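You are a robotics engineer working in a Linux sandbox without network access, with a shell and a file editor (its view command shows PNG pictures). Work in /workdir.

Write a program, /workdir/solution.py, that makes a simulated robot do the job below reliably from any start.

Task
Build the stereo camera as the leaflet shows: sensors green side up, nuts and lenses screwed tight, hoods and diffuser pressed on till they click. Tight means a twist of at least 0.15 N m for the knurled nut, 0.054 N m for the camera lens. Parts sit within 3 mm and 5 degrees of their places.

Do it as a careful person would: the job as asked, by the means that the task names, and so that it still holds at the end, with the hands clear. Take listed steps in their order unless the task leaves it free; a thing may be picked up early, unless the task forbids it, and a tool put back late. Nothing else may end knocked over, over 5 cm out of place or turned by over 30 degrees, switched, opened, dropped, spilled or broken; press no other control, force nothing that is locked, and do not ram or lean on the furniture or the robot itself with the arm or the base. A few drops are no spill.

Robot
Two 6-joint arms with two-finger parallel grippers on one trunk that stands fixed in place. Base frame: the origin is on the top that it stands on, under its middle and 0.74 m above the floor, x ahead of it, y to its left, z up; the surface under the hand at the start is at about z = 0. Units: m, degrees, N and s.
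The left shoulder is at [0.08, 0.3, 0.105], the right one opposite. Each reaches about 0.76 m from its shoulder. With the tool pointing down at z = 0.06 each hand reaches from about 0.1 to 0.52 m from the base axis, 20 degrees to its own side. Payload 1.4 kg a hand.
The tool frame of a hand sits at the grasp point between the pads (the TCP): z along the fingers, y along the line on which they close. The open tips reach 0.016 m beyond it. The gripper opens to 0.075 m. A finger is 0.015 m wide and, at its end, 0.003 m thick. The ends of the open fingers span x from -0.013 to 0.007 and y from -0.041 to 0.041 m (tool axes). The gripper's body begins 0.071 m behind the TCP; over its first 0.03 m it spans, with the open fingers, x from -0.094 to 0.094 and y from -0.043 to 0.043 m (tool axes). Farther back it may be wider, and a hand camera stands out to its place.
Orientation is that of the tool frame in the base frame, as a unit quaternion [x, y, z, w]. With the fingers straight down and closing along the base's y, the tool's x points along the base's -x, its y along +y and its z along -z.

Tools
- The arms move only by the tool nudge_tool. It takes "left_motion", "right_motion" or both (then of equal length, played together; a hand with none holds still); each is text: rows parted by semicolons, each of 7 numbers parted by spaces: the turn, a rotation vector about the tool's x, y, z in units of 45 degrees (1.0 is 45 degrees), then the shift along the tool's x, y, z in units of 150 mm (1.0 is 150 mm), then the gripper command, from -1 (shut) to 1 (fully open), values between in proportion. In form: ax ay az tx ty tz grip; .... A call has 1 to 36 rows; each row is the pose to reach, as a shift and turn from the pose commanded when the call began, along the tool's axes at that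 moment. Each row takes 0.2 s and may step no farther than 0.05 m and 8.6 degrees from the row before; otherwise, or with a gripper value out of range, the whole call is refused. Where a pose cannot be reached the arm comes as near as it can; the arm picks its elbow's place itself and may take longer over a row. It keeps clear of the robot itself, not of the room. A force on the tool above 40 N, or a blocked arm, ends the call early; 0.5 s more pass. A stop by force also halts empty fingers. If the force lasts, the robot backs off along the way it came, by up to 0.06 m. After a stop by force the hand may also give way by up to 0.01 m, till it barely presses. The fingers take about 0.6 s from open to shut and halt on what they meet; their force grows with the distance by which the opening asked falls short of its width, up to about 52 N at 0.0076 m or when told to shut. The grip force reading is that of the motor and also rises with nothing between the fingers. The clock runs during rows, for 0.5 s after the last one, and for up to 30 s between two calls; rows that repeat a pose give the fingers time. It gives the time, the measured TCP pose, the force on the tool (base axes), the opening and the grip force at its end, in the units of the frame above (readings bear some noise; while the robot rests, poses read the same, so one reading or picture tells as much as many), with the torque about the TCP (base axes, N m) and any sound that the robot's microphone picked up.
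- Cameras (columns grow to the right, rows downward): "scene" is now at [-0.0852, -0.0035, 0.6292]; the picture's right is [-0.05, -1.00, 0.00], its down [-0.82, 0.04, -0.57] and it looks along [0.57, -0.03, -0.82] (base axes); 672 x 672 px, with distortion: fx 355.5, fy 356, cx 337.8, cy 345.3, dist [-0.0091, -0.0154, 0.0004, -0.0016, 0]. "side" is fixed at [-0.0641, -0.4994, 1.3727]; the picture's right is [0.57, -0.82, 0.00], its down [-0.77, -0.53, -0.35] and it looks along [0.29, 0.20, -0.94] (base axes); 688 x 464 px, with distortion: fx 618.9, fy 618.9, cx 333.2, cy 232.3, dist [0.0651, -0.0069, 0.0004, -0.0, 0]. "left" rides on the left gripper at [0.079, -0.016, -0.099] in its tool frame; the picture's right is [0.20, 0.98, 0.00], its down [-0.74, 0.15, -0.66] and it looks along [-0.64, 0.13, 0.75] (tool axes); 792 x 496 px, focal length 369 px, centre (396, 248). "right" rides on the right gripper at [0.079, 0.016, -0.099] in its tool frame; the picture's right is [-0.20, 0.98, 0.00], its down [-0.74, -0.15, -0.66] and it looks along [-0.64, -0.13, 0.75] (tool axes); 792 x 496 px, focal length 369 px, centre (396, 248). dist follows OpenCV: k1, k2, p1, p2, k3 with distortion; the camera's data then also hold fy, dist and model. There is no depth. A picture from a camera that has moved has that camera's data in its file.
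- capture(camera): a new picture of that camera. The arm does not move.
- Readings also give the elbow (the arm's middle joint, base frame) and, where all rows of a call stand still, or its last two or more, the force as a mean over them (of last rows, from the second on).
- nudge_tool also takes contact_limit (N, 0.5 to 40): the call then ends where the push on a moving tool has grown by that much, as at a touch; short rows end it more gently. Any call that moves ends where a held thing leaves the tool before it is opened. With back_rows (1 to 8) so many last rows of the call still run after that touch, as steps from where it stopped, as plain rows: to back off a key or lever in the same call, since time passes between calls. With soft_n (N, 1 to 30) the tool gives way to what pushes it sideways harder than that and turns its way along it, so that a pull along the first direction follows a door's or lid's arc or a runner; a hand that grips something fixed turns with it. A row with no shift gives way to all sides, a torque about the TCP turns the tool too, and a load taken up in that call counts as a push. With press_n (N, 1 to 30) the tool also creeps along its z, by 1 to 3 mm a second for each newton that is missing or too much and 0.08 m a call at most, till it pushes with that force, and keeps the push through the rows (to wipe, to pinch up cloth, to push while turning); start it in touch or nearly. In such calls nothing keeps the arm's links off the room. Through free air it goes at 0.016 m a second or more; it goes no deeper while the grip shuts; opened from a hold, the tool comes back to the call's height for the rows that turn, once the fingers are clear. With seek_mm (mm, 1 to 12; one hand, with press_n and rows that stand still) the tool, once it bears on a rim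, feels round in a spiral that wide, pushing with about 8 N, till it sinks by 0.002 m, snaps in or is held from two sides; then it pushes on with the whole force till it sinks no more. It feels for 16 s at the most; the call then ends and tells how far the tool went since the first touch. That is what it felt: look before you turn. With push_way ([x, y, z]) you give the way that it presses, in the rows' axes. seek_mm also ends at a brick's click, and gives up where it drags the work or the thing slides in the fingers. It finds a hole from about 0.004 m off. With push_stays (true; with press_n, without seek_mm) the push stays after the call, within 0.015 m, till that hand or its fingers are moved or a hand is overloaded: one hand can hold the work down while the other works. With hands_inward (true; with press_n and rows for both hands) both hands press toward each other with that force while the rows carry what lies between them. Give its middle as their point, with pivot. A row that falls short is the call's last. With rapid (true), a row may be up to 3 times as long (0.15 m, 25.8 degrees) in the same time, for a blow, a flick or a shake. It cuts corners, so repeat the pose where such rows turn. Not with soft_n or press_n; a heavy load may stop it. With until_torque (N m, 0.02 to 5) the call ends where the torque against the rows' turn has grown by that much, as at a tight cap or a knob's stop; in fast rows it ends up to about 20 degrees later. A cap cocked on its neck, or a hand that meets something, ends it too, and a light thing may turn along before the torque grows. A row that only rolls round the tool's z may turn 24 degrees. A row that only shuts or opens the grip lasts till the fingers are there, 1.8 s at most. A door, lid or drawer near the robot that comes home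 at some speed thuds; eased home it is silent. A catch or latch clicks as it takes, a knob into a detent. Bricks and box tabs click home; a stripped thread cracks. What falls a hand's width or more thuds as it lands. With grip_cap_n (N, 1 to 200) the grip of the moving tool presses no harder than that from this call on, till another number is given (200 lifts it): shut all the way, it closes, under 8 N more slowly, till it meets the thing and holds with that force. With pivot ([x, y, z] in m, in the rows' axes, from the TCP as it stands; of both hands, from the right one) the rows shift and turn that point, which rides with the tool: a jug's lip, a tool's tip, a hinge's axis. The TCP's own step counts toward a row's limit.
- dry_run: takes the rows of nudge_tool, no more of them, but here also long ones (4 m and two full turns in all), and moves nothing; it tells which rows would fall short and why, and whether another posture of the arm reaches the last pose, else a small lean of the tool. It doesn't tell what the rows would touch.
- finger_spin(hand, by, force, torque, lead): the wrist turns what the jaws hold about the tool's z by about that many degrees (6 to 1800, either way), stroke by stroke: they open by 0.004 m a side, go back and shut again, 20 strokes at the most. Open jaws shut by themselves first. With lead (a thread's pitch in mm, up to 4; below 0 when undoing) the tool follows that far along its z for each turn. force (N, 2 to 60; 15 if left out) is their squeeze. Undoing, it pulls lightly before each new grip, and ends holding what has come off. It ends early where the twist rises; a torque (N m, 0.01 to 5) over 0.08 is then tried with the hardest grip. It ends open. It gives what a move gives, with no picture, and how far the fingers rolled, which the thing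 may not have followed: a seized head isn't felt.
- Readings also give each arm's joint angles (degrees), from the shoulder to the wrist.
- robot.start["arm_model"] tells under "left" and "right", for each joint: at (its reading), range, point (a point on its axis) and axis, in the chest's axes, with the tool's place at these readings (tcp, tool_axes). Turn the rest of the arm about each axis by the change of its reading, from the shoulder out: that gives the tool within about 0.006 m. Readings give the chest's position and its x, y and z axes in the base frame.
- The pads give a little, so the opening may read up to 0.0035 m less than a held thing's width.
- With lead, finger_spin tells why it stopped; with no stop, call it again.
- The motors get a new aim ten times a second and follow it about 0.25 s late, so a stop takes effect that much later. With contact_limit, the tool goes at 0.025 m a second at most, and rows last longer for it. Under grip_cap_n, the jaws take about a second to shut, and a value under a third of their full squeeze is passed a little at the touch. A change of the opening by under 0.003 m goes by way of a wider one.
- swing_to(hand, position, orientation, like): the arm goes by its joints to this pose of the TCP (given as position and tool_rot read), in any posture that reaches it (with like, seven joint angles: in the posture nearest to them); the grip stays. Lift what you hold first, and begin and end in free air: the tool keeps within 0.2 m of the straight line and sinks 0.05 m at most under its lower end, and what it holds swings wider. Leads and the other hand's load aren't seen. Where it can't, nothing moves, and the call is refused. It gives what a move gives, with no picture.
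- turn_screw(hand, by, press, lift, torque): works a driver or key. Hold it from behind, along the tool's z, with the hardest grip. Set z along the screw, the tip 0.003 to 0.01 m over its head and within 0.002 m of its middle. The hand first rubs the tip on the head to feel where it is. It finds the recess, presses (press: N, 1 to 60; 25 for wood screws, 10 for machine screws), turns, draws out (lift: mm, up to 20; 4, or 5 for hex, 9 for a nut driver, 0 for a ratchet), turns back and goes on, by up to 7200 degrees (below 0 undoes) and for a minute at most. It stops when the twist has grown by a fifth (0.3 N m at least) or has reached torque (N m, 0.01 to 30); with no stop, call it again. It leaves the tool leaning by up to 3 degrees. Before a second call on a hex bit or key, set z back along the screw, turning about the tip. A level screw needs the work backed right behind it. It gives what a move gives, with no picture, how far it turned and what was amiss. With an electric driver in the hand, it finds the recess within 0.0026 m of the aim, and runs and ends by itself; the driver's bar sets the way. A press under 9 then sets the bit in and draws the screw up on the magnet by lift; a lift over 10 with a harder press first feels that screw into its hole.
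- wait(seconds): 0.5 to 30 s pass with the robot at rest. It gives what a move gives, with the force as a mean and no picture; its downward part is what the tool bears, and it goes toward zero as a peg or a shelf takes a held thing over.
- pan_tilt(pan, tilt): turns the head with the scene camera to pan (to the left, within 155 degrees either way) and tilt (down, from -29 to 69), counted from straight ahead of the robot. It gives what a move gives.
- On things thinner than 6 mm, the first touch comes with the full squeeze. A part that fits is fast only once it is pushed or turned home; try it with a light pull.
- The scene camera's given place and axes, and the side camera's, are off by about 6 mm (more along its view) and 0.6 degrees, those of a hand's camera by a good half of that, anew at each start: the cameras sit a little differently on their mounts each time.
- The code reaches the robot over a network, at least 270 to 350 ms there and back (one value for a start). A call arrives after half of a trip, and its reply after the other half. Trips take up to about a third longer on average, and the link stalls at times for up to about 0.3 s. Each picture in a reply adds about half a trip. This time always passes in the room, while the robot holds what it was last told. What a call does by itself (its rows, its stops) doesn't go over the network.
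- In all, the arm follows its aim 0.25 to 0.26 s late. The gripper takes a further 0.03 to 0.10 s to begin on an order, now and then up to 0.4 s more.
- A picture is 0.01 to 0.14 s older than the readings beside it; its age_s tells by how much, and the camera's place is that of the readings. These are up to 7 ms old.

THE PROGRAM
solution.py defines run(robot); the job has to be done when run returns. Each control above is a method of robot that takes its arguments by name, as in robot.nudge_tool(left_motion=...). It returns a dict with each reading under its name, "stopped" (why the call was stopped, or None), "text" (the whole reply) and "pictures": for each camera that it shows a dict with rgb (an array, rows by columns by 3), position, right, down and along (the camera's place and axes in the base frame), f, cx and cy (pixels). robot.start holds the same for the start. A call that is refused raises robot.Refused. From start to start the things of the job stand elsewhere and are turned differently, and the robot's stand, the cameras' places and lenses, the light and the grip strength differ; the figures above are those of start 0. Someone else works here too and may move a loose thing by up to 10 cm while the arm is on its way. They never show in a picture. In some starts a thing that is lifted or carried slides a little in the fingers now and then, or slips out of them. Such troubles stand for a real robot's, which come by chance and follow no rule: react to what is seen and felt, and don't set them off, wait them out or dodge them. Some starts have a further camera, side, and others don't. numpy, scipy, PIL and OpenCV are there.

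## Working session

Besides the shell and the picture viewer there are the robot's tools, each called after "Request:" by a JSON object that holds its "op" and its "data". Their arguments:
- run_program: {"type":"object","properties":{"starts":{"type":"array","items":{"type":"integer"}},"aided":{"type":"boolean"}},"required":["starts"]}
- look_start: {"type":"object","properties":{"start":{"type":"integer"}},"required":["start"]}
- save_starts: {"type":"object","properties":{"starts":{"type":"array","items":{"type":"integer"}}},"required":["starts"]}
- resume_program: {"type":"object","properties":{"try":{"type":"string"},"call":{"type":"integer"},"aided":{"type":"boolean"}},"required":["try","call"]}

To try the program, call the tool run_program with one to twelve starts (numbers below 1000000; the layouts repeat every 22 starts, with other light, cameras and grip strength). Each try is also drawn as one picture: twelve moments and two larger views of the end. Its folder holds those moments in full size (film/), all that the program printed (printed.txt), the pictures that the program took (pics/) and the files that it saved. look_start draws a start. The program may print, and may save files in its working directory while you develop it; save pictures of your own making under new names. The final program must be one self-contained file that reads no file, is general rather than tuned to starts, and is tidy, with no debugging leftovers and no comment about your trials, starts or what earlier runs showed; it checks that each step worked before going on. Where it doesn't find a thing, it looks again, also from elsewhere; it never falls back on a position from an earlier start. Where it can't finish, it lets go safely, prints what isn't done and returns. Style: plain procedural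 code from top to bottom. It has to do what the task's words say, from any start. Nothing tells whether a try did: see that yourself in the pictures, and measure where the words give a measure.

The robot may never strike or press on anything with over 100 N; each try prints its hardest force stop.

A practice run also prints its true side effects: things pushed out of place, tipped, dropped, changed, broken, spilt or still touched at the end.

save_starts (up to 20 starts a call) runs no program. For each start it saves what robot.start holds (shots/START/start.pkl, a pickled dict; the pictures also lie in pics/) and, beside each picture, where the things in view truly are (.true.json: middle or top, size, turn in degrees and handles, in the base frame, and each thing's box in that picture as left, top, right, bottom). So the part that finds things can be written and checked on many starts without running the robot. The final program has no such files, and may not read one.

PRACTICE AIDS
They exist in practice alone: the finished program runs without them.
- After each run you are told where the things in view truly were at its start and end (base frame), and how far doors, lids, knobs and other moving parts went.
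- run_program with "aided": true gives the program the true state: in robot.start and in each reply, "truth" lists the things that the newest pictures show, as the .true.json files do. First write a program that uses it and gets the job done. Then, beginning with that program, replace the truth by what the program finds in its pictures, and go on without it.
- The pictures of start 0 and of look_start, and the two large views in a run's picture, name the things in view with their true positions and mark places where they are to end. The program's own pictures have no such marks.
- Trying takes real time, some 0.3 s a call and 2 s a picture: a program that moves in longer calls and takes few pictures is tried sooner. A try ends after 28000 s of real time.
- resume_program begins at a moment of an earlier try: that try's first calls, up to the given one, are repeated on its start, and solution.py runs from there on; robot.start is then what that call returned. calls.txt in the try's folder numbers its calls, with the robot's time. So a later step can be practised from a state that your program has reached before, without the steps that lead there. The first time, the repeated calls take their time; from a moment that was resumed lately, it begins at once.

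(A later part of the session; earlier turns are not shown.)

Request:
{"op": "run_program", "data": {"starts": [100,101,102,103,104,105,106,107,108,109,110,111], "aided": true}}

```text
start 100: the program ran to its end; ended at 213 s after 106 calls; force stops 0; side effects: cam sensor1 is still touched; picture: runs/033_start100/film.png
truly, at the start (base frame, m): camera back plate middle [0.337, -0.09, 0.027], turned -43.0 degrees; sensor board middle [0.064, -0.06, 0.004], turned 142.0 degrees; light filter middle [0.14, 0.057, 0.016], turned -43.0 degrees; lens holder middle [0.352, 0.1, 0.012], turned -98.0 degrees; brass spacer middle [0.155, -0.059, 0.015], turned -163.0 degrees; sensor board middle [0.227, 0.191, 0.004], turned 74.0 degrees; light filter middle [0.194, 0.007, 0.016], turned -43.0 degrees; lens holder middle [0.076, 0.121, 0.012], turned -152.0 degrees; brass spacer middle [0.409, 0.142, 0.015], turned 157.0 degrees; blue projector middle [0.172, -0.217, 0.023], turned -48.0 degrees; orange front plate middle [0.291, -0.178, 0.019], turned -40.0 degrees; knurled nut middle [0.429, 0.028, 0.008], turned 55.0 degrees; camera lens middle [0.467, -0.1, 0.017], turned -43.0 degrees; lens hood middle [0.374, -0.351, 0.018], turned 137.0 degrees; knurled nut middle [0.722, -0.172, 0.008], turned -65.0 degrees; camera lens middle [0.541, -0.483, 0.017], turned -88.0 degrees
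truly, at the end (base frame, m): camera back plate middle [0.337, -0.09, 0.027], turned -43.0 degrees; sensor board middle [0.064, -0.06, 0.004], turned 142.0 degrees; light filter middle [0.14, 0.057, 0.016], turned -43.0 degrees; lens holder middle [0.352, 0.1, 0.012], turned -98.0 degrees; brass spacer middle [0.155, -0.059, 0.015], turned -163.0 degrees; sensor board middle [0.295, -0.049, 0.042], turned -42.0 degrees; light filter middle [0.194, 0.007, 0.016], turned -43.0 degrees; lens holder middle [0.076, 0.121, 0.012], turned -152.0 degrees; brass spacer middle [0.409, 0.142, 0.015], turned 157.0 degrees; blue projector middle [0.172, -0.217, 0.023], turned -48.0 degrees; orange front plate middle [0.291, -0.178, 0.019], turned -40.0 degrees; knurled nut middle [0.429, 0.028, 0.008], turned 55.0 degrees; camera lens middle [0.467, -0.1, 0.017], turned -43.0 degrees; lens hood middle [0.374, -0.351, 0.018], turned 137.0 degrees; knurled nut middle [0.722, -0.172, 0.008], turned -65.0 degrees; camera lens middle [0.541, -0.483, 0.017], turned -88.0 degrees

start 101: the program ran to its end; ended at 199 s after 95 calls; force stops 0; side effects: cam sensor1 is still touched; picture: runs/033_start101/film.png
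truly, at the start (base frame, m): camera back plate middle [0.376, 0.136, 0.027], turned -93.0 degrees; sensor board middle [0.543, 0.423, 0.004], turned 53.0 degrees; light filter middle [0.329, 0.385, 0.016], turned -68.0 degrees; lens holder middle [0.244, 0.306, 0.012], turned -14.0 degrees; brass spacer middle [0.469, 0.31, 0.015], turned 29.0 degrees; sensor board middle [0.161, 0.414, 0.004], turned -90.0 degrees; light filter middle [0.356, 0.316, 0.016], turned -68.0 degrees; lens holder middle [0.31, 0.518, 0.012], turned -32.0 degrees; brass spacer middle [0.49, -0.074, 0.015], turned 149.0 degrees; blue projector middle [0.495, 0.258, 0.023], turned 61.0 degrees; orange front plate middle [0.276, 0.133, 0.019], turned -87.0 degrees; knurled nut middle [0.207, 0.133, 0.008], turned 87.0 degrees; camera lens middle [0.474, -0.028, 0.017], turned -144.0 degrees; lens hood middle [0.31, -0.272, 0.018], turned -125.0 degrees; knurled nut middle [0.44, -0.083, 0.008], turned 127.0 degrees; camera lens middle [0.247, -0.153, 0.017], turned -40.0 degrees
truly, at the end (base frame, m): camera back plate middle [0.376, 0.136, 0.027], turned -93.0 degrees; sensor board middle [0.543, 0.423, 0.004], turned 53.0 degrees; light filter middle [0.329, 0.385, 0.016], turned -68.0 degrees; lens holder middle [0.244, 0.306, 0.012], turned -14.0 degrees; brass spacer middle [0.469, 0.31, 0.015], turned 29.0 degrees; sensor board middle [0.372, 0.076, 0.043], turned 87.0 degrees; light filter middle [0.356, 0.316, 0.016], turned -68.0 degrees; lens holder middle [0.31, 0.518, 0.012], turned -32.0 degrees; brass spacer middle [0.49, -0.074, 0.015], turned 149.0 degrees; blue projector middle [0.495, 0.258, 0.023], turned 61.0 degrees; orange front plate middle [0.276, 0.133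, 0.019], turned -87.0 degrees; knurled nut middle [0.207, 0.133, 0.008], turned 87.0 degrees; camera lens middle [0.474, -0.028, 0.017], turned -144.0 degrees; lens hood middle [0.31, -0.272, 0.018], turned -125.0 degrees; knurled nut middle [0.44, -0.083, 0.008], turned 127.0 degrees; camera lens middle [0.247, -0.153, 0.017], turned -40.0 degrees

start 102: the program ran to its end; ended at 187 s after 95 calls; force stops 0; side effects: cam sensor0 is still touched; picture: runs/033_start102/film.png
truly, at the start (base frame, m): camera back plate middle [0.314, 0.055, 0.027], turned -134.0 degrees; sensor board middle [0.318, 0.399, 0.004], turned -136.0 degrees; light filter middle [0.588, 0.297, 0.016], turned -142.0 degrees; lens holder middle [0.483, 0.153, 0.012], turned -23.0 degrees; brass spacer middle [0.225, 0.299, 0.015], turned 163.0 degrees; sensor board middle [0.424, 0.242, 0.004], turned 122.0 degrees; light filter middle [0.529, 0.252, 0.016], turned -142.0 degrees; lens holder middle [0.493, 0.028, 0.012], turned -91.0 degrees; brass spacer middle [0.684, 0.154, 0.015], turned -118.0 degrees; blue projector middle [0.365, -0.076, 0.023], turned 8.0 degrees; orange front plate middle [0.27, 0.124, 0.019], turned -136.0 degrees; knurled nut middle [0.241, -0.24, 0.008], turned 153.0 degrees; camera lens middle [0.083, -0.111, 0.017], turned -53.0 degrees; lens hood middle [0.28, -0.148, 0.018], turned -50.0 degrees; knurled nut middle [0.439, 0.052, 0.008], turned -9.0 degrees; camera lens middle [0.141, -0.026, 0.017], turned -5.0 degrees
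truly, at the end (base frame, m): camera back plate middle [0.314, 0.055, 0.027], turned -134.0 degrees; sensor board middle [0.273, 0.01, 0.042], turned 46.0 degrees; light filter middle [0.588, 0.297, 0.016], turned -142.0 degrees; lens holder middle [0.483, 0.153, 0.012], turned -23.0 degrees; brass spacer middle [0.225, 0.299, 0.015], turned 163.0 degrees; sensor board middle [0.424, 0.242, 0.004], turned 122.0 degrees; light filter middle [0.529, 0.252, 0.016], turned -142.0 degrees; lens holder middle [0.493, 0.028, 0.012], turned -91.0 degrees; brass spacer middle [0.684, 0.154, 0.015], turned -118.0 degrees; blue projector middle [0.365, -0.076, 0.023], turned 8.0 degrees; orange front plate middle [0.27, 0.124, 0.019], turned -136.0 degrees; knurled nut middle [0.241, -0.24, 0.008], turned 153.0 degrees; camera lens middle [0.083, -0.111, 0.017], turned -53.0 degrees; lens hood middle [0.28, -0.148, 0.018], turned -50.0 degrees; knurled nut middle [0.439, 0.052, 0.008], turned -9.0 degrees; camera lens middle [0.141, -0.026, 0.017], turned -5.0 degrees

start 103: the program ran to its end; ended at 206 s after 104 calls; force stops 0; side effects: cam sensor0 is still touched; picture: runs/033_start103/film.png
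truly, at the start (base frame, m): camera back plate middle [0.347, 0.211, 0.027], turned -84.0 degrees; sensor board middle [0.428, 0.383, 0.004], turned 36.0 degrees; light filter middle [0.346, 0.554, 0.016], turned -115.0 degrees; lens holder middle [0.434, 0.599, 0.012], turned 67.0 degrees; brass spacer middle [0.134, 0.181, 0.015], turned 12.0 degrees; sensor board middle [0.184, 0.456, 0.004], turned -158.0 degrees; light filter middle [0.315, 0.487, 0.016], turned -115.0 degrees; lens holder middle [0.298, 0.404, 0.012], turned 119.0 degrees; brass spacer middle [0.406, 0.049, 0.015], turned -159.0 degrees; blue projector middle [0.441, 0.226, 0.023], turned 82.0 degrees; orange front plate middle [0.245, 0.22, 0.019], turned -90.0 degrees; knurled nut middle [0.458, 0.123, 0.008], turned 90.0 degrees; camera lens middle [0.169, 0.234, 0.017], turned -112.0 degrees; lens hood middle [0.123, 0.116, 0.018], turned 155.0 degrees; knurled nut middle [0.443, 0.0, 0.008], turned -3.0 degrees; camera lens middle [0.154, -0.132, 0.017], turned 24.0 degrees
truly, at the end (base frame, m): camera back plate middle [0.347, 0.211, 0.027], turned -84.0 degrees; sensor board middle [0.342, 0.27, 0.04], turned -84.0 degrees; light filter middle [0.346, 0.554, 0.016], turned -115.0 degrees; lens holder middle [0.434, 0.599, 0.012], turned 67.0 degrees; brass spacer middle [0.134, 0.181, 0.015], turned 12.0 degrees; sensor board middle [0.184, 0.456, 0.004], turned -158.0 degrees; light filter middle [0.315, 0.487, 0.016], turned -115.0 degrees; lens holder middle [0.298, 0.404, 0.012], turned 119.0 degrees; brass spacer middle [0.406, 0.049, 0.015], turned -159.0 degrees; blue projector middle [0.441, 0.226, 0.023], turned 82.0 degrees; orange front plate middle [0.245, 0.22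, 0.019], turned -90.0 degrees; knurled nut middle [0.458, 0.123, 0.008], turned 90.0 degrees; camera lens middle [0.169, 0.234, 0.017], turned -112.0 degrees; lens hood middle [0.123, 0.116, 0.018], turned 155.0 degrees; knurled nut middle [0.443, 0.0, 0.008], turned -3.0 degrees; camera lens middle [0.154, -0.132, 0.017], turned 24.0 degrees

start 104: the program ran to its end; ended at 189 s after 97 calls; force stops 0; side effects: cam sensor0 is still touched; picture: runs/033_start104/film.png
truly, at the start (base frame, m): camera back plate middle [0.312, 0.277, 0.027], turned -93.0 degrees; sensor board middle [0.233, 0.669, 0.004], turned 170.0 degrees; light filter middle [0.293, 0.577, 0.016], turned -122.0 degrees; lens holder middle [0.397, 0.28, 0.012], turned 165.0 degrees; brass spacer middle [0.17, 0.493, 0.015], turned 73.0 degrees; sensor board middle [0.429, 0.429, 0.004], turned 157.0 degrees; light filter middle [0.254, 0.515, 0.016], turned -122.0 degrees; lens holder middle [0.401, 0.601, 0.012], turned 67.0 degrees; brass spacer middle [0.556, 0.594, 0.015], turned -98.0 degrees; blue projector middle [0.373, 0.503, 0.023], turned -143.0 degrees; orange front plate middle [0.193, 0.23, 0.019], turned -97.0 degrees; knurled nut middle [0.094, 0.111, 0.008], turned 35.0 degrees; camera lens middle [0.306, 0.097, 0.017], turned -171.0 degrees; lens hood middle [0.149, 0.022, 0.018], turned 164.0 degrees; knurled nut middle [0.337, -0.126, 0.008], turned 94.0 degrees; camera lens middle [0.421, 0.072, 0.017], turned 83.0 degrees
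truly, at the end (base frame, m): camera back plate middle [0.312, 0.277, 0.027], turned -93.0 degrees; sensor board middle [0.308, 0.219, 0.041], turned 88.0 degrees; light filter middle [0.293, 0.577, 0.016], turned -122.0 degrees; lens holder middle [0.397, 0.28, 0.012], turned 165.0 degrees; brass spacer middle [0.17, 0.493, 0.015], turned 73.0 degrees; sensor board middle [0.429, 0.429, 0.004], turned 157.0 degrees; light filter middle [0.254, 0.515, 0.016], turned -122.0 degrees; lens holder middle [0.401, 0.601, 0.012], turned 67.0 degrees; brass spacer middle [0.556, 0.594, 0.015], turned -98.0 degrees; blue projector middle [0.373, 0.503, 0.023], turned -143.0 degrees; orange front plate middle [0.193, 0.23, 0.019], turned -97.0 degrees; knurled nut middle [0.094, 0.111, 0.008], turned 35.0 degrees; camera lens middle [0.306, 0.097, 0.017], turned -171.0 degrees; lens hood middle [0.149, 0.022, 0.018], turned 164.0 degrees; knurled nut middle [0.337, -0.126, 0.008], turned 94.0 degrees; camera lens middle [0.421, 0.072, 0.017], turned 83.0 degrees

start 105: the program ran to its end; ended at 221 s after 111 calls; force stops 0; side effects: cam sensor0 is still touched; picture: runs/033_start105/film.png
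truly, at the start (base frame, m): camera back plate middle [0.355, -0.085, 0.027], turned -46.0 degrees; sensor board middle [0.38, 0.176, 0.004], turned -153.0 degrees; light filter middle [0.181, 0.082, 0.016], turned -40.0 degrees; lens holder middle [0.38, 0.295, 0.012], turned -125.0 degrees; brass spacer middle [0.187, 0.22, 0.015], turned 112.0 degrees; sensor board middle [0.125, 0.239, 0.004], turned 80.0 degrees; light filter middle [0.238, 0.035, 0.016], turned -40.0 degrees; lens holder middle [0.175, -0.201, 0.012], turned 112.0 degrees; brass spacer middle [0.131, -0.031, 0.015], turned -4.0 degrees; blue projector middle [0.467, -0.242, 0.023], turned 134.0 degrees; orange front plate middle [0.268, -0.121, 0.019], turned -39.0 degrees; knurled nut middle [0.408, 0.024, 0.008], turned 86.0 degrees; camera lens middle [0.511, -0.015, 0.017], turned -159.0 degrees; lens hood middle [0.308, -0.411, 0.018], turned 20.0 degrees; knurled nut middle [0.255, -0.22, 0.008], turned 84.0 degrees; camera lens middle [0.436, -0.04, 0.017], turned 180.0 degrees
truly, at the end (base frame, m): camera back plate middle [0.355, -0.085, 0.027], turned -46.0 degrees; sensor board middle [0.313, -0.04, 0.04], turned 134.0 degrees; light filter middle [0.181, 0.082, 0.016], turned -40.0 degrees; lens holder middle [0.38, 0.295, 0.012], turned -125.0 degrees; brass spacer middle [0.187, 0.22, 0.015], turned 112.0 degrees; sensor board middle [0.125, 0.239, 0.004], turned 80.0 degrees; light filter middle [0.238, 0.035, 0.016], turned -40.0 degrees; lens holder middle [0.175, -0.201, 0.012], turned 112.0 degrees; brass spacer middle [0.131, -0.031, 0.015], turned -4.0 degrees; blue projector middle [0.467, -0.242, 0.023], turned 134.0 degrees; orange front plate middle [0.268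, -0.121, 0.019], turned -39.0 degrees; knurled nut middle [0.408, 0.024, 0.008], turned 86.0 degrees; camera lens middle [0.511, -0.015, 0.017], turned -159.0 degrees; lens hood middle [0.308, -0.411, 0.018], turned 20.0 degrees; knurled nut middle [0.255, -0.22, 0.008], turned 84.0 degrees; camera lens middle [0.436, -0.04, 0.017], turned 180.0 degrees

start 106: the program ran to its end; ended at 194 s after 97 calls; force stops 0; side effects: cam sensor1 is still touched; picture: runs/033_start106/film.png
truly, at the start (base frame, m): camera back plate middle [0.335, 0.114, 0.027], turned -90.0 degrees; sensor board middle [0.51, 0.379, 0.004], turned -65.0 degrees; light filter middle [0.431, 0.418, 0.016], turned -118.0 degrees; lens holder middle [0.438, 0.522, 0.012], turned 93.0 degrees; brass spacer middle [0.105, 0.12, 0.015], turned 105.0 degrees; sensor board middle [0.433, 0.095, 0.004], turned -73.0 degrees; light filter middle [0.396, 0.353, 0.016], turned -118.0 degrees; lens holder middle [0.279, 0.271, 0.012], turned 8.0 degrees; brass spacer middle [0.145, -0.003, 0.015], turned -102.0 degrees; blue projector middle [0.41, 0.246, 0.023], turned -33.0 degrees; orange front plate middle [0.253, 0.111, 0.019], turned -92.0 degrees; knurled nut middle [0.27, -0.167, 0.008], turned -113.0 degrees; camera lens middle [0.463, 0.004, 0.017], turned 5.0 degrees; lens hood middle [0.466, -0.24, 0.018], turned 44.0 degrees; knurled nut middle [0.117, -0.066, 0.008], turned -125.0 degrees; camera lens middle [0.283, -0.23, 0.017], turned 15.0 degrees
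truly, at the end (base frame, m): camera back plate middle [0.335, 0.114, 0.027], turned -90.0 degrees; sensor board middle [0.51, 0.379, 0.004], turned -65.0 degrees; light filter middle [0.431, 0.418, 0.016], turned -118.0 degrees; lens holder middle [0.438, 0.522, 0.012], turned 93.0 degrees; brass spacer middle [0.105, 0.12, 0.015], turned 105.0 degrees; sensor board middle [0.333, 0.172, 0.04], turned -90.0 degrees; light filter middle [0.396, 0.353, 0.016], turned -118.0 degrees; lens holder middle [0.279, 0.271, 0.012], turned 8.0 degrees; brass spacer middle [0.145, -0.003, 0.015], turned -102.0 degrees; blue projector middle [0.41, 0.246, 0.023], turned -33.0 degrees; orange front plate middle [0.253, 0.111, 0.019], turned -92.0 degrees; knurled nut middle [0.27, -0.167, 0.008], turned -113.0 degrees; camera lens middle [0.463, 0.004, 0.017], turned 5.0 degrees; lens hood middle [0.466, -0.24, 0.018], turned 44.0 degrees; knurled nut middle [0.117, -0.066, 0.008], turned -125.0 degrees; camera lens middle [0.283, -0.23, 0.017], turned 15.0 degrees

start 107: the program ran to its end; ended at 192 s after 94 calls; force stops 0; side effects: cam sensor0 is still touched; picture: runs/033_start107/film.png
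truly, at the start (base frame, m): camera back plate middle [0.389, -0.137, 0.027], turned -50.0 degrees; sensor board middle [0.183, -0.249, 0.004], turned 155.0 degrees; light filter middle [0.234, 0.22, 0.016], turned -73.0 degrees; lens holder middle [0.156, -0.017, 0.012], turned -66.0 degrees; brass spacer middle [0.206, -0.044, 0.015], turned -92.0 degrees; sensor board middle [0.083, -0.166, 0.004], turned -162.0 degrees; light filter middle [0.256, 0.149, 0.016], turned -73.0 degrees; lens holder middle [0.32, 0.072, 0.012], turned 130.0 degrees; brass spacer middle [0.477, 0.012, 0.015], turned 153.0 degrees; blue projector middle [0.395, 0.036, 0.023], turned 25.0 degrees; orange front plate middle [0.301, -0.166, 0.019], turned -45.0 degrees; knurled nut middle [0.147, -0.104, 0.008], turned 91.0 degrees; camera lens middle [0.505, -0.099, 0.017], turned 23.0 degrees; lens hood middle [0.341, -0.302, 0.018], turned -139.0 degrees; knurled nut middle [0.58, -0.09, 0.008], turned -60.0 degrees; camera lens middle [0.557, -0.399, 0.017], turned 40.0 degrees
truly, at the end (base frame, m): camera back plate middle [0.389, -0.137, 0.027], turned -50.0 degrees; sensor board middle [0.35, -0.094, 0.04], turned 130.0 degrees; light filter middle [0.234, 0.22, 0.016], turned -73.0 degrees; lens holder middle [0.156, -0.017, 0.012], turned -66.0 degrees; brass spacer middle [0.206, -0.044, 0.015], turned -92.0 degrees; sensor board middle [0.083, -0.166, 0.004], turned -162.0 degrees; light filter middle [0.256, 0.149, 0.016], turned -73.0 degrees; lens holder middle [0.32, 0.072, 0.012], turned 130.0 degrees; brass spacer middle [0.477, 0.012, 0.015], turned 153.0 degrees; blue projector middle [0.395, 0.036, 0.023], turned 25.0 degrees; orange front plate middle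 [0.301, -0.166, 0.019], turned -45.0 degrees; knurled nut middle [0.147, -0.104, 0.008], turned 91.0 degrees; camera lens middle [0.505, -0.099, 0.017], turned 23.0 degrees; lens hood middle [0.341, -0.302, 0.018], turned -139.0 degrees; knurled nut middle [0.58, -0.09, 0.008], turned -60.0 degrees; camera lens middle [0.557, -0.399, 0.017], turned 40.0 degrees

start 108: the program ran to its end; ended at 8 s after 6 calls; force stops 0; side effects: none; picture: runs/033_start108/film.png
truly, at the start (base frame, m): camera back plate middle [0.332, -0.224, 0.027], turned -84.0 degrees; sensor board middle [0.289, 0.191, 0.004], turned 20.0 degrees; light filter middle [0.31, 0.035, 0.016], turned -89.0 degrees; lens holder middle [0.513, -0.211, 0.012], turned -110.0 degrees; brass spacer middle [0.455, -0.129, 0.015], turned 180.0 degrees; sensor board middle [0.485, 0.136, 0.004], turned 6.0 degrees; light filter middle [0.311, -0.039, 0.016], turned -89.0 degrees; lens holder middle [0.318, 0.103, 0.012], turned -86.0 degrees; brass spacer middle [0.44, -0.171, 0.015], turned 81.0 degrees; blue projector middle [0.234, 0.025, 0.023], turned -89.0 degrees; orange front plate middle [0.23, -0.22, 0.019], turned -92.0 degrees; knurled nut middle [0.586, 0.053, 0.008], turned 118.0 degrees; camera lens middle [0.426, -0.247, 0.017], turned 91.0 degrees; lens hood middle [0.221, -0.518, 0.018], turned -167.0 degrees; knurled nut middle [0.466, -0.068, 0.008], turned 54.0 degrees; camera lens middle [0.111, -0.545, 0.017], turned -110.0 degrees
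truly, at the end (base frame, m): camera back plate middle [0.332, -0.224, 0.027], turned -84.0 degrees; sensor board middle [0.289, 0.191, 0.004], turned 20.0 degrees; light filter middle [0.31, 0.035, 0.016], turned -89.0 degrees; lens holder middle [0.513, -0.211, 0.012], turned -110.0 degrees; brass spacer middle [0.455, -0.129, 0.015], turned 180.0 degrees; sensor board middle [0.485, 0.136, 0.004], turned 6.0 degrees; light filter middle [0.311, -0.039, 0.016], turned -89.0 degrees; lens holder middle [0.318, 0.103, 0.012], turned -86.0 degrees; brass spacer middle [0.44, -0.171, 0.015], turned 81.0 degrees; blue projector middle [0.234, 0.025, 0.023], turned -89.0 degrees; orange front plate middle [0.23, -0.22, 0.019], turned -92.0 degrees; knurled nut middle [0.586, 0.053, 0.008], turned 118.0 degrees; camera lens middle [0.426, -0.247, 0.017], turned 91.0 degrees; lens hood middle [0.221, -0.518, 0.018], turned -167.0 degrees; knurled nut middle [0.466, -0.068, 0.008], turned 54.0 degrees; camera lens middle [0.111, -0.545, 0.017], turned -110.0 degrees

start 109: the program ran to its end; ended at 207 s after 109 calls; force stops 0; side effects: cam sensor1 is still touched; picture: runs/033_start109/film.png
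truly, at the start (base frame, m): camera back plate middle [0.346, 0.257, 0.027], turned -93.0 degrees; sensor board middle [0.607, 0.499, 0.004], turned 151.0 degrees; light filter middle [0.431, 0.545, 0.016], turned -103.0 degrees; lens holder middle [0.147, 0.543, 0.012], turned -145.0 degrees; brass spacer middle [0.482, 0.324, 0.015], turned 99.0 degrees; sensor board middle [0.258, 0.427, 0.004], turned -21.0 degrees; light filter middle [0.415, 0.473, 0.016], turned -103.0 degrees; lens holder middle [0.227, 0.538, 0.012], turned 109.0 degrees; brass spacer middle [0.276, 0.507, 0.015], turned 39.0 degrees; blue projector middle [0.243, 0.053, 0.023], turned 96.0 degrees; orange front plate middle [0.245, 0.231, 0.019], turned -90.0 degrees; knurled nut middle [0.452, 0.367, 0.008], turned 10.0 degrees; camera lens middle [0.218, -0.173, 0.017], turned -133.0 degrees; lens hood middle [0.467, -0.004, 0.018], turned -50.0 degrees; knurled nut middle [0.454, 0.257, 0.008], turned 59.0 degrees; camera lens middle [0.131, -0.072, 0.017], turned -168.0 degrees
truly, at the end (base frame, m): camera back plate middle [0.346, 0.257, 0.027], turned -93.0 degrees; sensor board middle [0.607, 0.499, 0.004], turned 151.0 degrees; light filter middle [0.431, 0.545, 0.016], turned -103.0 degrees; brass spacer middle [0.482, 0.324, 0.015], turned 99.0 degrees; sensor board middle [0.344, 0.198, 0.042], turned -92.0 degrees; light filter middle [0.415, 0.473, 0.016], turned -103.0 degrees; lens holder middle [0.227, 0.538, 0.012], turned 109.0 degrees; brass spacer middle [0.276, 0.507, 0.015], turned 39.0 degrees; blue projector middle [0.243, 0.053, 0.023], turned 96.0 degrees; orange front plate middle [0.245, 0.231, 0.019], turned -90.0 degrees; knurled nut middle [0.452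, 0.367, 0.008], turned 10.0 degrees; camera lens middle [0.218, -0.173, 0.017], turned -133.0 degrees; lens hood middle [0.467, -0.004, 0.018], turned -50.0 degrees; knurled nut middle [0.454, 0.257, 0.008], turned 59.0 degrees; camera lens middle [0.131, -0.072, 0.017], turned -168.0 degrees; lens hood middle [0.077, 0.116, 0.018], turned 122.0 degrees

start 110: the program ran to its end; ended at 176 s after 83 calls; force stops 0; side effects: none; picture: runs/033_start110/film.png
truly, at the start (base frame, m): camera back plate middle [0.351, -0.063, 0.027], turned 132.0 degrees; sensor board middle [0.193, -0.148, 0.004], turned 102.0 degrees; light filter middle [0.185, 0.187, 0.016], turned -26.0 degrees; lens holder middle [0.066, 0.143, 0.012], turned -147.0 degrees; brass spacer middle [0.138, -0.166, 0.015], turned 133.0 degrees; sensor board middle [0.331, 0.174, 0.004], turned 141.0 degrees; light filter middle [0.251, 0.155, 0.016], turned -26.0 degrees; lens holder middle [0.201, -0.031, 0.012], turned 110.0 degrees; brass spacer middle [0.433, -0.031, 0.015], turned -70.0 degrees; blue projector middle [0.417, 0.07, 0.023], turned 68.0 degrees; orange front plate middle [0.316, -0.155, 0.019], turned -50.0 degrees; knurled nut middle [0.565, -0.079, 0.008], turned -174.0 degrees; camera lens middle [0.591, -0.467, 0.017], turned -57.0 degrees; lens hood middle [0.489, -0.33, 0.018], turned -67.0 degrees; knurled nut middle [0.381, -0.327, 0.008], turned 139.0 degrees; camera lens middle [0.534, -0.18, 0.017], turned 114.0 degrees
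truly, at the end (base frame, m): camera back plate middle [0.351, -0.063, 0.027], turned 132.0 degrees; sensor board middle [0.193, -0.148, 0.004], turned 102.0 degrees; light filter middle [0.185, 0.187, 0.016], turned -26.0 degrees; lens holder middle [0.066, 0.143, 0.012], turned -147.0 degrees; brass spacer middle [0.138, -0.166, 0.015], turned 133.0 degrees; sensor board middle [0.297, 0.1, 0.004], turned 137.0 degrees; light filter middle [0.251, 0.155, 0.016], turned -26.0 degrees; lens holder middle [0.201, -0.031, 0.012], turned 110.0 degrees; brass spacer middle [0.433, -0.031, 0.015], turned -70.0 degrees; blue projector middle [0.417, 0.07, 0.023], turned 68.0 degrees; orange front plate middle [0.316, -0.155, 0.019], turned -50.0 degrees; knurled nut middle [0.565, -0.079, 0.008], turned -174.0 degrees; camera lens middle [0.591, -0.467, 0.017], turned -57.0 degrees; lens hood middle [0.489, -0.33, 0.018], turned -67.0 degrees; knurled nut middle [0.381, -0.327, 0.008], turned 139.0 degrees; camera lens middle [0.534, -0.18, 0.017], turned 114.0 degrees

start 111: the program ran to its end; ended at 213 s after 106 calls; force stops 0; side effects: cam sensor0 is still touched; picture: runs/033_start111/film.png
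truly, at the start (base frame, m): camera back plate middle [0.35, 0.262, 0.027], turned -90.0 degrees; sensor board middle [0.232, 0.488, 0.004], turned 44.0 degrees; light filter middle [0.398, 0.539, 0.016], turned -102.0 degrees; lens holder middle [0.303, 0.45, 0.012], turned -177.0 degrees; brass spacer middle [0.497, 0.556, 0.015], turned -123.0 degrees; sensor board middle [0.151, 0.337, 0.004], turned 92.0 degrees; light filter middle [0.383, 0.467, 0.016], turned -102.0 degrees; lens holder middle [0.467, 0.461, 0.012], turned -49.0 degrees; brass spacer middle [0.169, 0.399, 0.015], turned -3.0 degrees; blue projector middle [0.409, 0.011, 0.023], turned -19.0 degrees; orange front plate middle [0.264, 0.219, 0.019], turned -84.0 degrees; knurled nut middle [0.161, 0.153, 0.008], turned -71.0 degrees; camera lens middle [0.484, 0.214, 0.017], turned -41.0 degrees; lens hood middle [0.179, 0.245, 0.018], turned -99.0 degrees; knurled nut middle [0.433, 0.171, 0.008], turned -86.0 degrees; camera lens middle [0.408, 0.107, 0.017], turned -87.0 degrees
truly, at the end (base frame, m): camera back plate middle [0.35, 0.262, 0.027], turned -90.0 degrees; sensor board middle [0.348, 0.324, 0.042], turned 91.0 degrees; light filter middle [0.398, 0.539, 0.016], turned -102.0 degrees; lens holder middle [0.303, 0.45, 0.012], turned -177.0 degrees; brass spacer middle [0.497, 0.556, 0.015], turned -123.0 degrees; sensor board middle [0.151, 0.337, 0.004], turned 92.0 degrees; light filter middle [0.383, 0.467, 0.016], turned -102.0 degrees; lens holder middle [0.467, 0.461, 0.012], turned -49.0 degrees; brass spacer middle [0.169, 0.399, 0.015], turned -3.0 degrees; blue projector middle [0.409, 0.011, 0.023], turned -19.0 degrees; orange front plate middle [0.264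, 0.219, 0.019], turned -84.0 degrees; knurled nut middle [0.161, 0.153, 0.008], turned -71.0 degrees; camera lens middle [0.484, 0.214, 0.017], turned -41.0 degrees; lens hood middle [0.179, 0.245, 0.018], turned -99.0 degrees; knurled nut middle [0.433, 0.171, 0.008], turned -86.0 degrees; camera lens middle [0.408, 0.107, 0.017], turned -87.0 degrees
```

```bash
cd /workdir/runs; tail -8 033_start100/out.txt | cut -c1-200; tail -14 033_start108/out.txt| cut -c1-200; tail -14 033_start110/out.txt| cut -c1-200; for d in 033_*; do tail -2 $d/out.txt | head -1; done
```

```text
  File "/workdir/dev/wrap.py", line 110, in moved
    if NAMES.get(t['name'])==G.w.to_do[0][0].kind.name and min(length(c-1000*np.array(r[h+'_position'])) for h in SIDE)<45: continue
                                                           ~~~^^^^^^^^^^^^^^^^^^^^^^^^^^^^^^^^^^^^^^^^^^^^^^^^^^^^^^^^^
  File "/workdir/dev/wrap.py", line 110, in <genexpr>
    if NAMES.get(t['name'])==G.w.to_do[0][0].kind.name and min(length(c-1000*np.array(r[h+'_position'])) for h in SIDE)<45: continue
                                                                                      ~^^^^^^^^^^^^^^^
KeyError: 'left_position'
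[106 212s] end cpu44
    r=f(*a,**k)
  File "/workdir/dev/core.py", line 1483, in survey
    look_at_room(world)
    ~~~~~~~~~~~~^^^^^^^
  File "/workdir/dev/core.py", line 1406, in look_at_room
    map_room(world, views)
    ~~~~~~~~^^^^^^^^^^^^^^
  File "/workdir/dev/wrap.py", line 14, in g
    r=f(*a,**k)
  File "/workdir/dev/core.py", line 1079, in map_room
    largest = labels == 1 + stats[1:, cv2.CC_STAT_AREA].argmax()
                            ~~~~~~~~~~~~~~~~~~~~~~~~~~~~~~~~~~^^
ValueError: attempt to get argmax of an empty sequence
[6 7s] end cpu1
  File "/workdir/dev/core.py", line 675, in look
    picture = world.robot.capture(camera=name)["pictures"][name]
              ~~~~~~~~~~~~~~~~~~~^^^^^^^^^^^^^
  File "/workdir/dev/wrap.py", line 137, in g
    s.truth=r['truth']; moved(r)
                        ~~~~~^^^
  File "/workdir/dev/wrap.py", line 110, in moved
    if NAMES.get(t['name'])==G.w.to_do[0][0].kind.name and min(length(c-1000*np.array(r[h+'_position'])) for h in SIDE)<45: continue
                                                           ~~~^^^^^^^^^^^^^^^^^^^^^^^^^^^^^^^^^^^^^^^^^^^^^^^^^^^^^^^^^
  File "/workdir/dev/wrap.py", line 110, in <genexpr>
    if NAMES.get(t['name'])==G.w.to_do[0][0].kind.name and min(length(c-1000*np.array(r[h+'_position'])) for h in SIDE)<45: continue
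                                                                                      ~^^^^^^^^^^^^^^^
KeyError: 'left_position'
[83 175s] end cpu41
KeyError: 'left_position'
KeyError: 'left_position'
KeyError: 'left_position'
KeyError: 'left_position'
KeyError: 'left_position'
KeyError: 'left_position'
KeyError: 'left_position'
KeyError: 'left_position'
ValueError: attempt to get argmax of an empty sequence
KeyError: 'left_position'
KeyError: 'left_position'
KeyError: 'left_position'
```

```bash
cd /workdir; cat src/e_views.py; ls runs/033_start108/pics; tail -30 runs/033_start110/out.txt | grep -v '^  [ F]' | cut -c1-220 | head -20
```

```text
# ---------------------------------------------------------------- pictures and calibration

def given_pose(picture):
    axes = np.c_[picture["right"], picture["down"], picture["along"]]
    return frame(Rotation.from_matrix(axes).as_matrix(), 1000 * np.array(picture["position"]))


def camera_motion(shot):
    """Where a shot's camera stood, and how that moves with each of its errors (shift, turn)."""
    owner = shot.owner
    if owner.hand is None:
        T = shot.given @ twist(owner.error)
        axes, centre = T[:3, :3].T, T[:3, 3]
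        return T, np.block([[axes, 0 * axes], [np.cross(centre, axes), axes]])
    tool, points, axes = true_chain(owner, shot.q, shot.load)
    joints, unit = np.c_[np.cross(points, axes), axes], np.eye(3)
    return tool @ owner.mount, np.block([[joints], [joints[1:5] * shot.load[:, None]], [unit, 0 * unit],
                                         [np.cross(arm_base(owner.hand), unit), unit]])


def refresh(view):
    """Brings a view up to date with the calibration."""
    place_camera(view, camera_motion(view.shot)[0])
    view.covered = np.zeros(view.rgb.shape[:2], bool)
    if view.shot.owner.hand:
        view.tool = view.pose @ inverse(view.shot.owner.mount)
        view.covered = gripper_mask(view, view.tool, view.opening)
    return view


def develop(photo):
    """The view for a photo: its camera's pose, and the images by which colours and edges are found."""
    smooth = cv2.GaussianBlur(np.sqrt(photo.rgb.astype(np.float32) + 8) * 16, (0, 0), 0.7)
    return refresh(Record(**vars(photo), photo=photo, f=photo.shot.f, centre=photo.shot.centre,
                          tones=tones_of(photo.rgb), smooth=smooth))


def look(world, owner):
    """Takes a picture with an arm's camera or with the head's."""
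    name = owner.hand or "scene"
    picture = world.robot.capture(camera=name)["pictures"][name]
    rgb, f, centre = picture["rgb"], picture["f"], np.array([picture["cx"], picture["cy"]]) - 0.5
    if "dist" in picture:
        lens = [np.array([[f, 0, centre[0]], [0, fy, centre[1]], [0, 0, 1]]) for fy in (picture["fy"], f)]
        rgb = cv2.undistort(rgb, lens[0], np.array(picture["dist"]), None, lens[1])
    shot = Record(owner=owner, given=given_pose(picture), f=f, centre=centre)
    photo = Record(shot=shot, rgb=rgb, joints={hand: joints_for(hand, arm.reading) for hand, arm in world.arms.items()})
    if owner.hand:
        shot.q = joints_for(owner.hand, shot.given @ inverse(owner.given_mount))
        shot.load = gravity_load(owner.hand, shot.q)
        photo.opening = owner.opening
    return develop(photo)


def add_sighting(world, view, thing, T):
    """Records that a thing on the table shows as if it stood at T."""
    points = np.array([[0, 0, 0.7 * thing.kind.height]])
    if "plate" in thing.kind.name:
        points = visible_edges(view, thing.kind.shape, T)[0]
        points = points[np.argsort(points[:, 0])[np.linspace(0, len(points) - 1, 6).astype(int)]]
    for point, pixel in zip(points, project(view, apply(T, points))[0]):
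        world.sightings.append(Record(shot=view.shot, spot=thing.spot, point=point, pixel=pixel))


def calibrate(world, rounds=3):
    """Finds the errors of arms and head, and the things' places, that best explain all sightings."""
    seen = world.sightings
    owners = [*world.arms.values(), world.head]
    spots = list({id(s.spot): s.spot for s in seen}.values())
    shots = {id(s.shot): s.shot for s in seen}
    sizes = [len(o.error) for o in owners] + [3] * len(spots)
    columns = {id(item): np.arange(end - size, end)
               for item, size, end in zip(owners + spots, sizes, np.cumsum(sizes))}
    prior = np.concatenate([o.sigma for o in owners] + [(200, 200, 0.5)] * len(spots)) ** -2.0
    f = np.array([s.shot.f for s in seen])
    measured = np.array([s.pixel - s.shot.centre for s in seen]) / f[:, None]
    for number in range(rounds):
        cameras = {key: camera_motion(shot) for key, shot in shots.items()}
        C = np.array([cameras[id(s.shot)][0] for s in seen])
        X = np.array([apply(s.spot.pose, s.point) for s in seen])
        moves = np.zeros((len(seen), 3, len(prior)))
        for s, x, move in zip(seen, X, moves):
            motion, arm = cameras[id(s.shot)][1], x - s.spot.pose[:3, 3]
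            skew = np.array([[0, -x[2], x[1]], [x[2], 0, -x[0]], [-x[1], x[0], 0]])
            move[:, columns[id(s.shot.owner)]] = skew @ motion[:, 3:].T - motion[:, :3].T
            move[:2, columns[id(s.spot)]] = (1, 0, -arm[1]), (0, 1, arm[0])
        local = np.einsum("nji,nj->ni", C[:, :3, :3], X - C[:, :3, 3])
        moves = np.einsum("nji,njk->nik", C[:, :3, :3], moves)
        expected = local[:, :2] / local[:, 2:]
        noise = np.hypot(0.0025, 0.4 / local[:, 2:])
        misfit = (measured - expected) / noise
        J = (moves[:, :2] - expected[:, :, None] * moves[:, 2:]) / (local[:, 2:] * noise)[:, :, None]
        weights = np.repeat(1 / (1 + (length(misfit) / (2 * 2 ** (rounds - 1 - number))) ** 2), 2)
        J, errors = J.reshape(-1, len(prior)), np.concatenate([o.error for o in owners] + [np.zeros(3 * len(spots))])
        step = np.linalg.solve(J.T @ (J * weights[:, None]) + np.diag(prior),
                               J.T @ (weights * misfit.ravel()) - prior * errors)
        for owner in owners:
            owner.error = owner.error + step[columns[id(owner)]]
        for spot in spots:
            dx, dy, dyaw = step[columns[id(spot)]]
            spot.pose = pose(dx, dy) @ spot.pose @ pose(yaw=dyaw)
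    return length(misfit)


def calibrate_mount(arm, view):
    """Finds the camera's place on the hand from the fingers' outline; False if that is not clear."""
    sigma = (3, 3, 3, 0.3 * DEG, 0.3 * DEG, 0.3 * DEG)
    fits = [fit_edges(view, lambda T: finger_edges(view, view.opening, T),
                      twist([*depth * view.pose[:3, 2], 0, 0, 0]) @ view.tool, sigma, search=25)
            for depth in (-6, 0, 6)]
    tool, support, _ = max(fits, key=lambda fit: fit[1])
    if support > 0.7:
        arm.mount = inverse(tool) @ view.pose
    return support > 0.7


def new_world(robot):
    start = robot.start
    world = Record(robot=robot, arms={}, things=[], sightings=[], surveyed=False,
                   head=Record(hand=None, error=np.zeros(6), sigma=np.r_[5, 5, 8, np.full(3, 0.6 * DEG)]),
                   leaflet=None, heights=new_map(TALL), work_kind=KINDS["back plate"], work_yaw=0.0,
                   to_do=[(step, place) for step in STEPS for place in step.places],
                   placed=False, lost=None, missed=[], clicked=False, aim=None, failed=[], seater=None)
    for hand in SIDE:
        world.arms[hand] = Record(hand=hand, error=np.zeros(16), sigma=ARM_ERROR, grip=1.0, load=None)
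    note(world, start)
    for hand, arm in world.arms.items():
        arm.command, arm.aim_is_exact = arm.reading, False
        arm.mount = arm.given_mount = inverse(arm.reading) @ given_pose(start["pictures"][hand])
    return world
000_left.json
000_left.png
000_right.json
000_right.png
000_scene.json
000_scene.png
000_side.json
000_side.png
002_scene.json
002_scene.png
004_scene.json
004_scene.png
006_scene.json
006_scene.png
[79 171s]  observe left True 2 of 19
[79 171s]  plan left pitch 0 q6 -9 w36 cost 0.1 True (328.8 184.3 17.0) trust 0.74
[82 175s]   MOVED sensor board (300.0 109.0 4.0) tilt 1 from (331.0 174.0 4.0)
Traceback (most recent call last):
KeyError: 'left_position'
[83 175s] end cpu41
```

```bash
cd /workdir; python -c "
import cv2,glob,numpy as np
fs=sorted(glob.glob('runs/033_start108/pics/*scene.png'))[-3:]
cv2.imwrite('view/c.png',np.hstack([cv2.resize(cv2.imread(f),(448,448)) for f in fs]))"
```

```text
(no output)
```

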